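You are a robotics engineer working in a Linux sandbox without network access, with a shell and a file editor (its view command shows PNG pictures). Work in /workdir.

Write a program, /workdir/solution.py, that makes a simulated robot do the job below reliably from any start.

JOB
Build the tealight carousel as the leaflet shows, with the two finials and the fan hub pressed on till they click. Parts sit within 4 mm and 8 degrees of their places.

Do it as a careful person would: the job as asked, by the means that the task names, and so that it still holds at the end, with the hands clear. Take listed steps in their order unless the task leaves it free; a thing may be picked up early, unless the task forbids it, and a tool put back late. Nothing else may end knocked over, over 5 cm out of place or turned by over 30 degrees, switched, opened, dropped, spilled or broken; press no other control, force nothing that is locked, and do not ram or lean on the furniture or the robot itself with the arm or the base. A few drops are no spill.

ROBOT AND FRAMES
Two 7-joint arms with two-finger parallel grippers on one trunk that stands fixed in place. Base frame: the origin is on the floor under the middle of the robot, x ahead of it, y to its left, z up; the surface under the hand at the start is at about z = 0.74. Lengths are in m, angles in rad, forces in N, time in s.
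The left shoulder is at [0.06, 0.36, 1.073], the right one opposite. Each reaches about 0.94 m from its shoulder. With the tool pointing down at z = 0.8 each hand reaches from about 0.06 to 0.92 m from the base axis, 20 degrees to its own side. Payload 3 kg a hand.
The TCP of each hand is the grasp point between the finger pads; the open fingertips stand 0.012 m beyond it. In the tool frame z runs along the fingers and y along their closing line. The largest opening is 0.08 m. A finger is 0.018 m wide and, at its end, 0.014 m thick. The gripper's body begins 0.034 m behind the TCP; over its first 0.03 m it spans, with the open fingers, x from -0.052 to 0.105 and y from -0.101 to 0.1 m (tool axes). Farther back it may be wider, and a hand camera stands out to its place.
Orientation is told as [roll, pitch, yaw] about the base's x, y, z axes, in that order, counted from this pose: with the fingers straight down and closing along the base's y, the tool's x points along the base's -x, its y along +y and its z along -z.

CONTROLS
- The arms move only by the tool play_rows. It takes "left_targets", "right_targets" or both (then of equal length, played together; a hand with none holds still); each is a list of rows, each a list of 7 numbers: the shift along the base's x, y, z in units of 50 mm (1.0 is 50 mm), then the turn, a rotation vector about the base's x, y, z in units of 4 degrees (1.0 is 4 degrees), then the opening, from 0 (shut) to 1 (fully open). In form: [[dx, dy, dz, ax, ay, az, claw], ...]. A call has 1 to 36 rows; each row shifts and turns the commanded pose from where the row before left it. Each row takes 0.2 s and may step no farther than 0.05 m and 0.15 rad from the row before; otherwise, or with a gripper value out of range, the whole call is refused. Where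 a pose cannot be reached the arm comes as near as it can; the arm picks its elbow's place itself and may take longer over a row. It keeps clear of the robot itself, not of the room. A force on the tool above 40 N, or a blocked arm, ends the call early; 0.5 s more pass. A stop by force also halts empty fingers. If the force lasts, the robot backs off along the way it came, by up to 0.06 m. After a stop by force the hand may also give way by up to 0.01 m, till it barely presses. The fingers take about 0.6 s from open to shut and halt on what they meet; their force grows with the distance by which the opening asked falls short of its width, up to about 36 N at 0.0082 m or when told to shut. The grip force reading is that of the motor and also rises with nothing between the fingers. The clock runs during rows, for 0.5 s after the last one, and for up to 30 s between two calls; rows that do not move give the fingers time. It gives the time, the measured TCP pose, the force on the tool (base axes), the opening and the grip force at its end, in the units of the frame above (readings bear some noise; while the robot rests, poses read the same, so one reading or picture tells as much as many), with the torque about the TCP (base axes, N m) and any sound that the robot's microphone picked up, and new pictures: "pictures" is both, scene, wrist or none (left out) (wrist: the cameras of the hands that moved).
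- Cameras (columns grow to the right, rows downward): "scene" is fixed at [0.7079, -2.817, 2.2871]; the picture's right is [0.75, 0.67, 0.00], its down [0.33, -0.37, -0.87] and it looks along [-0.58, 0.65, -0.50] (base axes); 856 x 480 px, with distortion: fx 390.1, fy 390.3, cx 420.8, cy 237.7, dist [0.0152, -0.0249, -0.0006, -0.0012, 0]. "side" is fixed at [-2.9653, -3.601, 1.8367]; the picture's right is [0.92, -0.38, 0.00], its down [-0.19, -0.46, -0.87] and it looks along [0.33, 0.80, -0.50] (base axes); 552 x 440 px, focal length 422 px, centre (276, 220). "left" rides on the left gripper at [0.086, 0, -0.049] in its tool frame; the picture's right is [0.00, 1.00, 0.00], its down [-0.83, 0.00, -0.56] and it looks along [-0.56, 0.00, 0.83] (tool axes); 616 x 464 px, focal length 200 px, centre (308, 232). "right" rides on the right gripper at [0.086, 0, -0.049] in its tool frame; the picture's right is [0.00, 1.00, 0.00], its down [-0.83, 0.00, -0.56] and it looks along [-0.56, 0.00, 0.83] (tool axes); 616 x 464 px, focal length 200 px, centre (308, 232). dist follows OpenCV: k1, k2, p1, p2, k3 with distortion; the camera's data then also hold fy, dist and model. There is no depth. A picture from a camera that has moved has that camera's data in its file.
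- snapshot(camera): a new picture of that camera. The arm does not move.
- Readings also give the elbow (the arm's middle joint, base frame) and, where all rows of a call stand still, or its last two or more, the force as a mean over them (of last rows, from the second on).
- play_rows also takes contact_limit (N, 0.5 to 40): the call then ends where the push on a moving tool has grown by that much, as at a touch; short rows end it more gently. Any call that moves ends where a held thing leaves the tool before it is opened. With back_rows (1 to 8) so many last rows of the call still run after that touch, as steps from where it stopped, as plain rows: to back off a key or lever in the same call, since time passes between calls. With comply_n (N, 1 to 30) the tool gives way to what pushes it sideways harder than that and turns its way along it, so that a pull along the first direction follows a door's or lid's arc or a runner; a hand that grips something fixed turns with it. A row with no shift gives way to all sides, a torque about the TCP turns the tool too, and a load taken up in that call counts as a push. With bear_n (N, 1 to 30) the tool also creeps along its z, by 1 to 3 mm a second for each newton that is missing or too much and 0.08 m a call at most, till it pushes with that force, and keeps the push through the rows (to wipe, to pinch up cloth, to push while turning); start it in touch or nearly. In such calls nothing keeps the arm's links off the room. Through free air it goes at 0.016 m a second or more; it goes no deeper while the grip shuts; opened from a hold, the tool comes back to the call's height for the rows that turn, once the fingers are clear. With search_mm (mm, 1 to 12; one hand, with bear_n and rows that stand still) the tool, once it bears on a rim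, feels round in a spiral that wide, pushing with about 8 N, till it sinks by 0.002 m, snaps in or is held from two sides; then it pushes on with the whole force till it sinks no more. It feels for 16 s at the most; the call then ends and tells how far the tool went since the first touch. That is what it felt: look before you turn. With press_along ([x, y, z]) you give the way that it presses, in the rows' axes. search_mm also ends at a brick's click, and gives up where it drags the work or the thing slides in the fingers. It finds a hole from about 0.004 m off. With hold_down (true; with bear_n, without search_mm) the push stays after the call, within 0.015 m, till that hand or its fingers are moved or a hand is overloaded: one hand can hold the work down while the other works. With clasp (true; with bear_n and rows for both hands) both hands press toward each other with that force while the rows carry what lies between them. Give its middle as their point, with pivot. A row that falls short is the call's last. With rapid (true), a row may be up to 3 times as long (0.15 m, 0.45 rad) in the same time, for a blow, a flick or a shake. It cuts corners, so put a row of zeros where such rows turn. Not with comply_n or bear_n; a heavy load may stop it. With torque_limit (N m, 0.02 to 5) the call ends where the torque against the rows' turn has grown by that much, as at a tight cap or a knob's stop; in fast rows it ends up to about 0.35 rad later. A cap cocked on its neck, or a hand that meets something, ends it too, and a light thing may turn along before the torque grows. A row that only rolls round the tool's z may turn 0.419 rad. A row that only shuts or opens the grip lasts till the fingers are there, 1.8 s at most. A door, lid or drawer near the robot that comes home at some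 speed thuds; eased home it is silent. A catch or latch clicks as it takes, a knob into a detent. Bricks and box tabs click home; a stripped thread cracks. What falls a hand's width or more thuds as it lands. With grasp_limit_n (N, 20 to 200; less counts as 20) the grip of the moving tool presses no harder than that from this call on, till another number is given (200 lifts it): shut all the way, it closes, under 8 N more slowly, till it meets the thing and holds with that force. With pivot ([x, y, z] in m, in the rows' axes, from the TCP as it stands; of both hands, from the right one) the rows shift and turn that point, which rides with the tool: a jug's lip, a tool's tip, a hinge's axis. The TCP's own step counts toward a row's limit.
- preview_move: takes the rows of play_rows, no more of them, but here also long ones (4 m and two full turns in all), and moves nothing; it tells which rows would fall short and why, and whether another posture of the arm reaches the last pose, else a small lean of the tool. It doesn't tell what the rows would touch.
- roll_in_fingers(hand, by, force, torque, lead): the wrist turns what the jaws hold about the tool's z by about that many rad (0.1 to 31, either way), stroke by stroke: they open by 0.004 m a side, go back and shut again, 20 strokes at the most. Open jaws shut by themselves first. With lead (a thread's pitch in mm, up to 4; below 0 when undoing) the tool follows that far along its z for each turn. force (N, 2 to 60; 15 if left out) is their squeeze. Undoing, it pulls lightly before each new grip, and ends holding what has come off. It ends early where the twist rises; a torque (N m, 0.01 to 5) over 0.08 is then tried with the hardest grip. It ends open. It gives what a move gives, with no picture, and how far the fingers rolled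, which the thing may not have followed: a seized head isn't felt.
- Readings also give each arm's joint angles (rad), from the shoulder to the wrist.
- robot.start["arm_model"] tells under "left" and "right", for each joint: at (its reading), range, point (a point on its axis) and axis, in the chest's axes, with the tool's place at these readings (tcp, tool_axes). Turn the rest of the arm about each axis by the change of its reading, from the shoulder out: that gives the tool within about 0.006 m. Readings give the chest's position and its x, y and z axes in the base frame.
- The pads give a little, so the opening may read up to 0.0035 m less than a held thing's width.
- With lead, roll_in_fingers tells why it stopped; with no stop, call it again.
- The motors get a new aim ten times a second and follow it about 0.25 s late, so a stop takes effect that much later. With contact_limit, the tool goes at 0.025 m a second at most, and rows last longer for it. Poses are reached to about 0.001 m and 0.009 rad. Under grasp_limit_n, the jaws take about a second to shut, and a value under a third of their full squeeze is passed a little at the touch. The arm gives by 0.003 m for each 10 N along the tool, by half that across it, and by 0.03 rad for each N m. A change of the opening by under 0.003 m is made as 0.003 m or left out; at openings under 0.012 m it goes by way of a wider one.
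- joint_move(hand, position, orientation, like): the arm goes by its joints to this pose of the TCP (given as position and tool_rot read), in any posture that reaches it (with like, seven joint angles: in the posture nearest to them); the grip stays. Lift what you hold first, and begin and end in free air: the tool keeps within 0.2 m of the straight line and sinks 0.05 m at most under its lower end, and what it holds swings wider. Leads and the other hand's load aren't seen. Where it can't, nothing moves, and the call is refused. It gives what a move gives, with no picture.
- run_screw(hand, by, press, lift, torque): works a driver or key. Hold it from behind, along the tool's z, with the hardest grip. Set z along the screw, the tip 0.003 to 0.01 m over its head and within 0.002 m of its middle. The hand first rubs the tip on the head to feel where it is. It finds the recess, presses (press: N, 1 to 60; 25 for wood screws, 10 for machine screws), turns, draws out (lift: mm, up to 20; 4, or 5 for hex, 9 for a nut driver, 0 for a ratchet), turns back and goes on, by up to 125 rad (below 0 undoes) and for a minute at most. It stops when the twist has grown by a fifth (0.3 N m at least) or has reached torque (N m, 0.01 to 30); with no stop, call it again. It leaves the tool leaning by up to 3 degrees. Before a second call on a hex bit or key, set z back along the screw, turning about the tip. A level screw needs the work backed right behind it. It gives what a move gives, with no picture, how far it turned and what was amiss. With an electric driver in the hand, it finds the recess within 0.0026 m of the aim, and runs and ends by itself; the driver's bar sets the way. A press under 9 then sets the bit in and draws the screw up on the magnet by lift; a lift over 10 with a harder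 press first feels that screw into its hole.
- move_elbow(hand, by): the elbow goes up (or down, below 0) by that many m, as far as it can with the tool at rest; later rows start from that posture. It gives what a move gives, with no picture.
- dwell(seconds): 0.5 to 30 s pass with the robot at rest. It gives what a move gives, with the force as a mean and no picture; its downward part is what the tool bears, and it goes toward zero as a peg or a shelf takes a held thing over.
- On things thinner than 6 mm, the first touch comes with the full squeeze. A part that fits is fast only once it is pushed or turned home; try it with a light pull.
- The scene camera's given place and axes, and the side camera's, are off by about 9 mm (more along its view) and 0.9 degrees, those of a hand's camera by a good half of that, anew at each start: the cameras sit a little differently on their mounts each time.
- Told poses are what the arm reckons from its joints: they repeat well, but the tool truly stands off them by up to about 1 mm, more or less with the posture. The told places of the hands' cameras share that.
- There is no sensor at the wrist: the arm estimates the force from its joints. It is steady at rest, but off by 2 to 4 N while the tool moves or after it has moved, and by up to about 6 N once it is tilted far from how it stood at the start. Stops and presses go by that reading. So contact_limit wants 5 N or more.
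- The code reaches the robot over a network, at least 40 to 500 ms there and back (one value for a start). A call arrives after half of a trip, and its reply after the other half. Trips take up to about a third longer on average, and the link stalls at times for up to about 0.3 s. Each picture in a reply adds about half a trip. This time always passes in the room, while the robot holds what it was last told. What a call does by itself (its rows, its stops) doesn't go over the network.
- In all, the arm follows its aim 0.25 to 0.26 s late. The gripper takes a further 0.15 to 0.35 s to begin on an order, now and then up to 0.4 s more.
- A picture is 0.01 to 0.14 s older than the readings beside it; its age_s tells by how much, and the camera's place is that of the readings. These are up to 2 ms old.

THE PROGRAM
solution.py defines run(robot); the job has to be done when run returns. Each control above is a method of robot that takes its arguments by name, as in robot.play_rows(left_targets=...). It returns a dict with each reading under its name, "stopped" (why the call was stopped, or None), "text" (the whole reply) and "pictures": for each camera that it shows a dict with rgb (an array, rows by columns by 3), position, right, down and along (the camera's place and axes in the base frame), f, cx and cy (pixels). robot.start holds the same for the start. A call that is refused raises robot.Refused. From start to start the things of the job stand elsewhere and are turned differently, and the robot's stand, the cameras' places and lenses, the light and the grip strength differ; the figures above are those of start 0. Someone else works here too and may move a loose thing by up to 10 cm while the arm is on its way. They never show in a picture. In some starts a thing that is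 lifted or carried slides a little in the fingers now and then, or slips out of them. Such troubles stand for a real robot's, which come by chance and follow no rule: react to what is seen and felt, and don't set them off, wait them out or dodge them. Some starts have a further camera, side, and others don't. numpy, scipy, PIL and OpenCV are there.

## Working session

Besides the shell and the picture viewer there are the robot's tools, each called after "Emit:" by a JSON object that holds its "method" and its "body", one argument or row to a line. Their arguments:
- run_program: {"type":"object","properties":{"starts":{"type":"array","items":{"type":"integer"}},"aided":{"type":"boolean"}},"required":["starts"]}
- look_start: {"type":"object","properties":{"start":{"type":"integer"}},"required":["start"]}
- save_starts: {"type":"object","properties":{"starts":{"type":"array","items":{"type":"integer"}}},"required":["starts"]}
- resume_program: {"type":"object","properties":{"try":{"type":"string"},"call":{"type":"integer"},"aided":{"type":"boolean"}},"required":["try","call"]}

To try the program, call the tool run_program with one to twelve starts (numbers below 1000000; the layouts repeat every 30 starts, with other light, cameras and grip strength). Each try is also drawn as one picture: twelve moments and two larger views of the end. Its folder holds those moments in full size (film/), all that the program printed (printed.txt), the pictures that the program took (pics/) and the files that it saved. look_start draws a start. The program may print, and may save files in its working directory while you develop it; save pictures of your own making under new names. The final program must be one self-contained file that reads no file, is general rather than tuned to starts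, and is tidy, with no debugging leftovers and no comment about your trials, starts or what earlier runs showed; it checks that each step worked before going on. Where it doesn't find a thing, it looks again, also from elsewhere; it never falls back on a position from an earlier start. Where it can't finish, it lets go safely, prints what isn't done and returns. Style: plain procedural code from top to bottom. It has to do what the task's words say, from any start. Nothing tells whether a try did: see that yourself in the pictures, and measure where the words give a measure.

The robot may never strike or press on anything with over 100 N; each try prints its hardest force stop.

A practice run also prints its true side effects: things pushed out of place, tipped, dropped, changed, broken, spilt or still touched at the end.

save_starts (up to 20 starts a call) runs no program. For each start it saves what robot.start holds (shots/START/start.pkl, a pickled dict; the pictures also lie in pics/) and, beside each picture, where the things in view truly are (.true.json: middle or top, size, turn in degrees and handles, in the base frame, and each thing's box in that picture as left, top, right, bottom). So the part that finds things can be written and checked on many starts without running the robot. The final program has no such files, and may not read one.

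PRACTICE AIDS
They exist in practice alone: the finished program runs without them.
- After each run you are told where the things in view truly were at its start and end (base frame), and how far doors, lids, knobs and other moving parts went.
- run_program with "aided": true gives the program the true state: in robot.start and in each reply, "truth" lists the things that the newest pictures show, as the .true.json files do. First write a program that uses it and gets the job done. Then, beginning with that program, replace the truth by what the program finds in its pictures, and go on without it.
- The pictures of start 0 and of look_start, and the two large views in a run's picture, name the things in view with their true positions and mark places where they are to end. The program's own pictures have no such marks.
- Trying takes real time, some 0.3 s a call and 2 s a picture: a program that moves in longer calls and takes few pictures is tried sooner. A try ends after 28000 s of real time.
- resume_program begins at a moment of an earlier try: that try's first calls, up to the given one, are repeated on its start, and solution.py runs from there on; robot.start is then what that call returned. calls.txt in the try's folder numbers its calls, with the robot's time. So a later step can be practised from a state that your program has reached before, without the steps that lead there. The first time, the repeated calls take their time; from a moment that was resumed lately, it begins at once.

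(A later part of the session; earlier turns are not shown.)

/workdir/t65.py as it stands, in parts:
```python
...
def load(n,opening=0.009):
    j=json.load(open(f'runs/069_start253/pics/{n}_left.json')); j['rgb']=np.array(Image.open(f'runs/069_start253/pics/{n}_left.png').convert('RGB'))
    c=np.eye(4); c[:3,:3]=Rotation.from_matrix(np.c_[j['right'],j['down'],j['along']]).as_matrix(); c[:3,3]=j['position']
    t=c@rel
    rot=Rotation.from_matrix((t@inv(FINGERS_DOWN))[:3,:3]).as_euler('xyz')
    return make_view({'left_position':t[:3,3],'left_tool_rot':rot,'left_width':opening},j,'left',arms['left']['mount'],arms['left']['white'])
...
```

View /workdir/v/r.png

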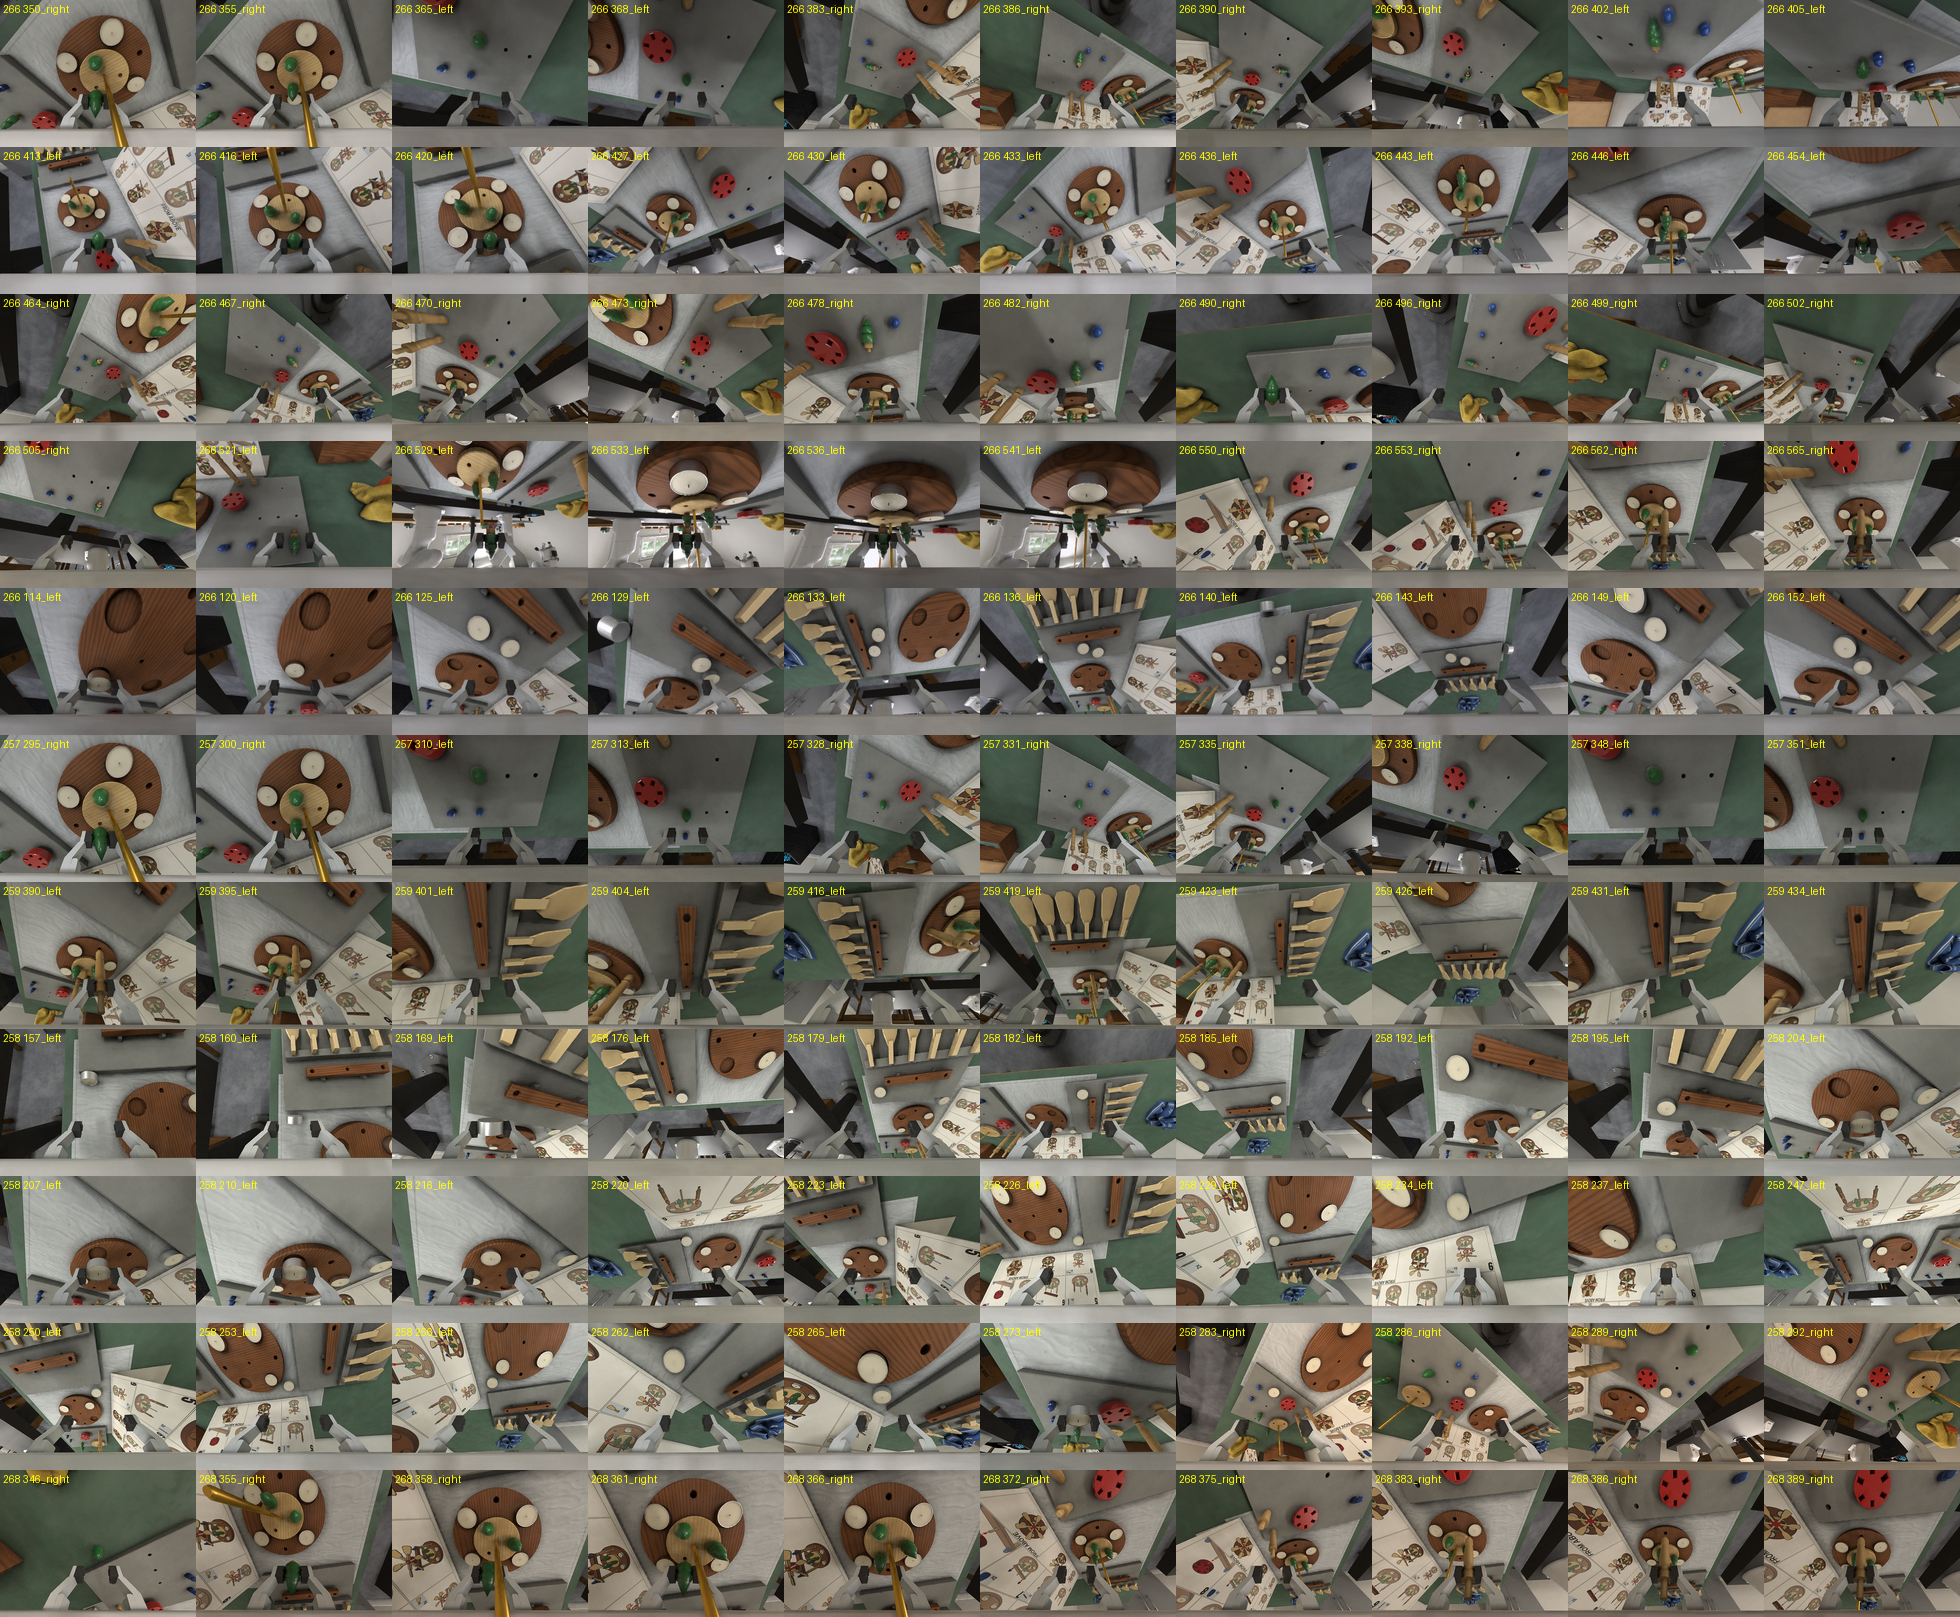

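```bash
cd /workdir && python3 - <<'EOF'
import glob,json,os
import numpy as np, cv2
from PIL import Image, ImageDraw
d='runs/071_start268'; x,y=.543,.150
fs=sorted(glob.glob(d+'/pics/*.png'),key=lambda f:int(os.path.basename(f).split('_')[0]))
best=[]
for f in fs[81:]:
    j=json.load(open(f[:-3]+'json')); p=np.array(j['position']); R=np.c_[j['right'],j['down'],j['along']]
    l=(np.array([x,y,.79])-p)@R
    if l[2]<0.05: continue
    u=np.array([j['cx'],j['cy']])+j['f']*l[:2]/l[2]
    if not(80<u[0]<540 and 50<u[1]<330): continue
    r=int(j['f']*0.11/l[2]); c=cv2.resize(cv2.getRectSubPix(np.array(Image.open(f).convert('RGB')),(2*r,2*r),tuple(map(float,u))),(380,380),interpolation=cv2.INTER_CUBIC)
    a=c.astype(float)+8; g=((a[...,1]/a[...,0]>1.5)&(a[...,1]/a[...,2]>1.3))[100:290,100:280].astype(np.uint8)
    ar=sorted(cv2.connectedComponentsWithStats(g)[2][1:,4],reverse=True)+[0,0,0]
    best.append((ar[2],f,c))
best.sort(key=lambda b:-b[0]); t=[]
for _,f,c in best[:4]:
    im=Image.fromarray(c); ImageDraw.Draw(im).text((4,4),os.path.basename(f),fill=(255,255,0)); t.append(np.array(im))
Image.fromarray(np.hstack(t)).save('v/r.png')
EOF
cmp solution.py runs/071_start268/solution.py && cmp solution.py v/solution_069.py && echo "delivered file = tested file"; grep -n "#" solution.py | grep -v -- "-----" | cut -c1-150; grep -ciE "trial\b.*start|start [0-9]+|debug|TODO" solution.py
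```

```text
delivered file = tested file
102:# Colours after white balance: log red/green, log blue/green, tolerance, least and most brightness.
117:# Each thing: its convex pieces with their colours (None: mostly hidden, as a peg in its hole), the outlines of its
118:# holes, and after how many degrees round its upright axis it looks the same (0: always). Flat things also give points
119:# just inside and outside their face. A finial is so nearly round that it fits fairly well in any attitude, so it gives
120:# the one tilt at which it lies and needs more support to be sure.
185:# A tealight that lies on its face is as grey as the table and shows only by the edge of its bottom.
837:# The leaflet's steps after the base: each part, what it goes on, and where.
848:# How far a part may lean in its hole or on its pin.
988:# How many there are of each part and how high its middle stands over the table in the tray (mm).
992:# The support above which a sighting leaves no doubt.
994:# Views for calibrating: yaw from the arm's bearing, lean, roll, and the camera's distance and height from the base.
997:# Views of each side of the table: the camera's place from the base's middle, yaw and lean.
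1227:# Where the pads may take each part (the best point first), its width there and how far it goes into its place (mm).
1235:# Where the hand can't take a part squarely, it may take it with so much roll.
1237:# A vane that has fallen may be taken askew by its shank, or by its tab to roll it over.
1240:# The tilts at which a part may be set down to be taken anew: it then stands, or falls upright or onto its rim or side.
1243:# How far over the surface a part is let go of, where the hand reaches below it.
1415:# The pins that stand out of the beam and take the parts that click, in those parts' frames.
1418:# The beam and the vanes hide their places, which are therefore looked at from both sides.
0
```

View /workdir/v/r.png

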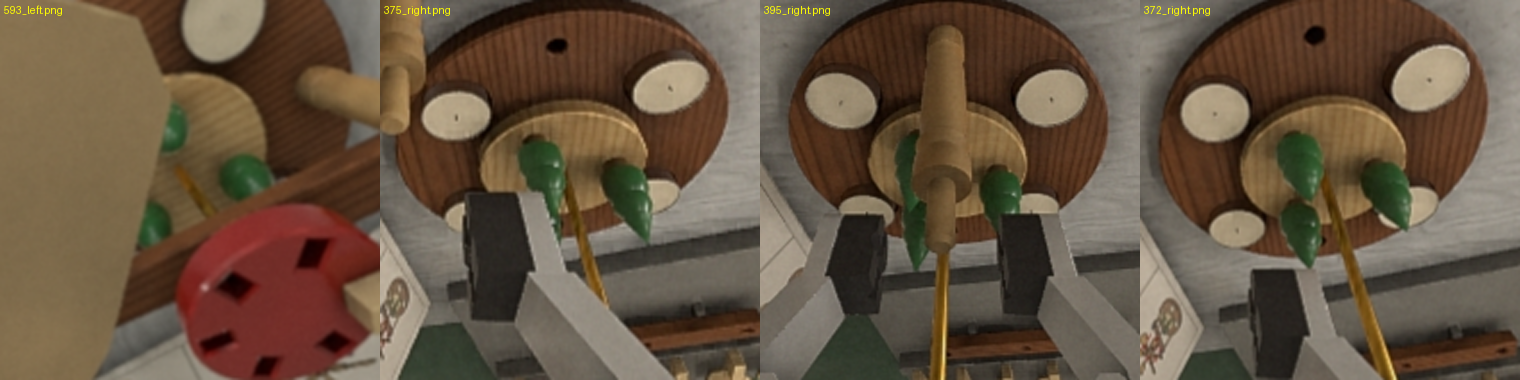

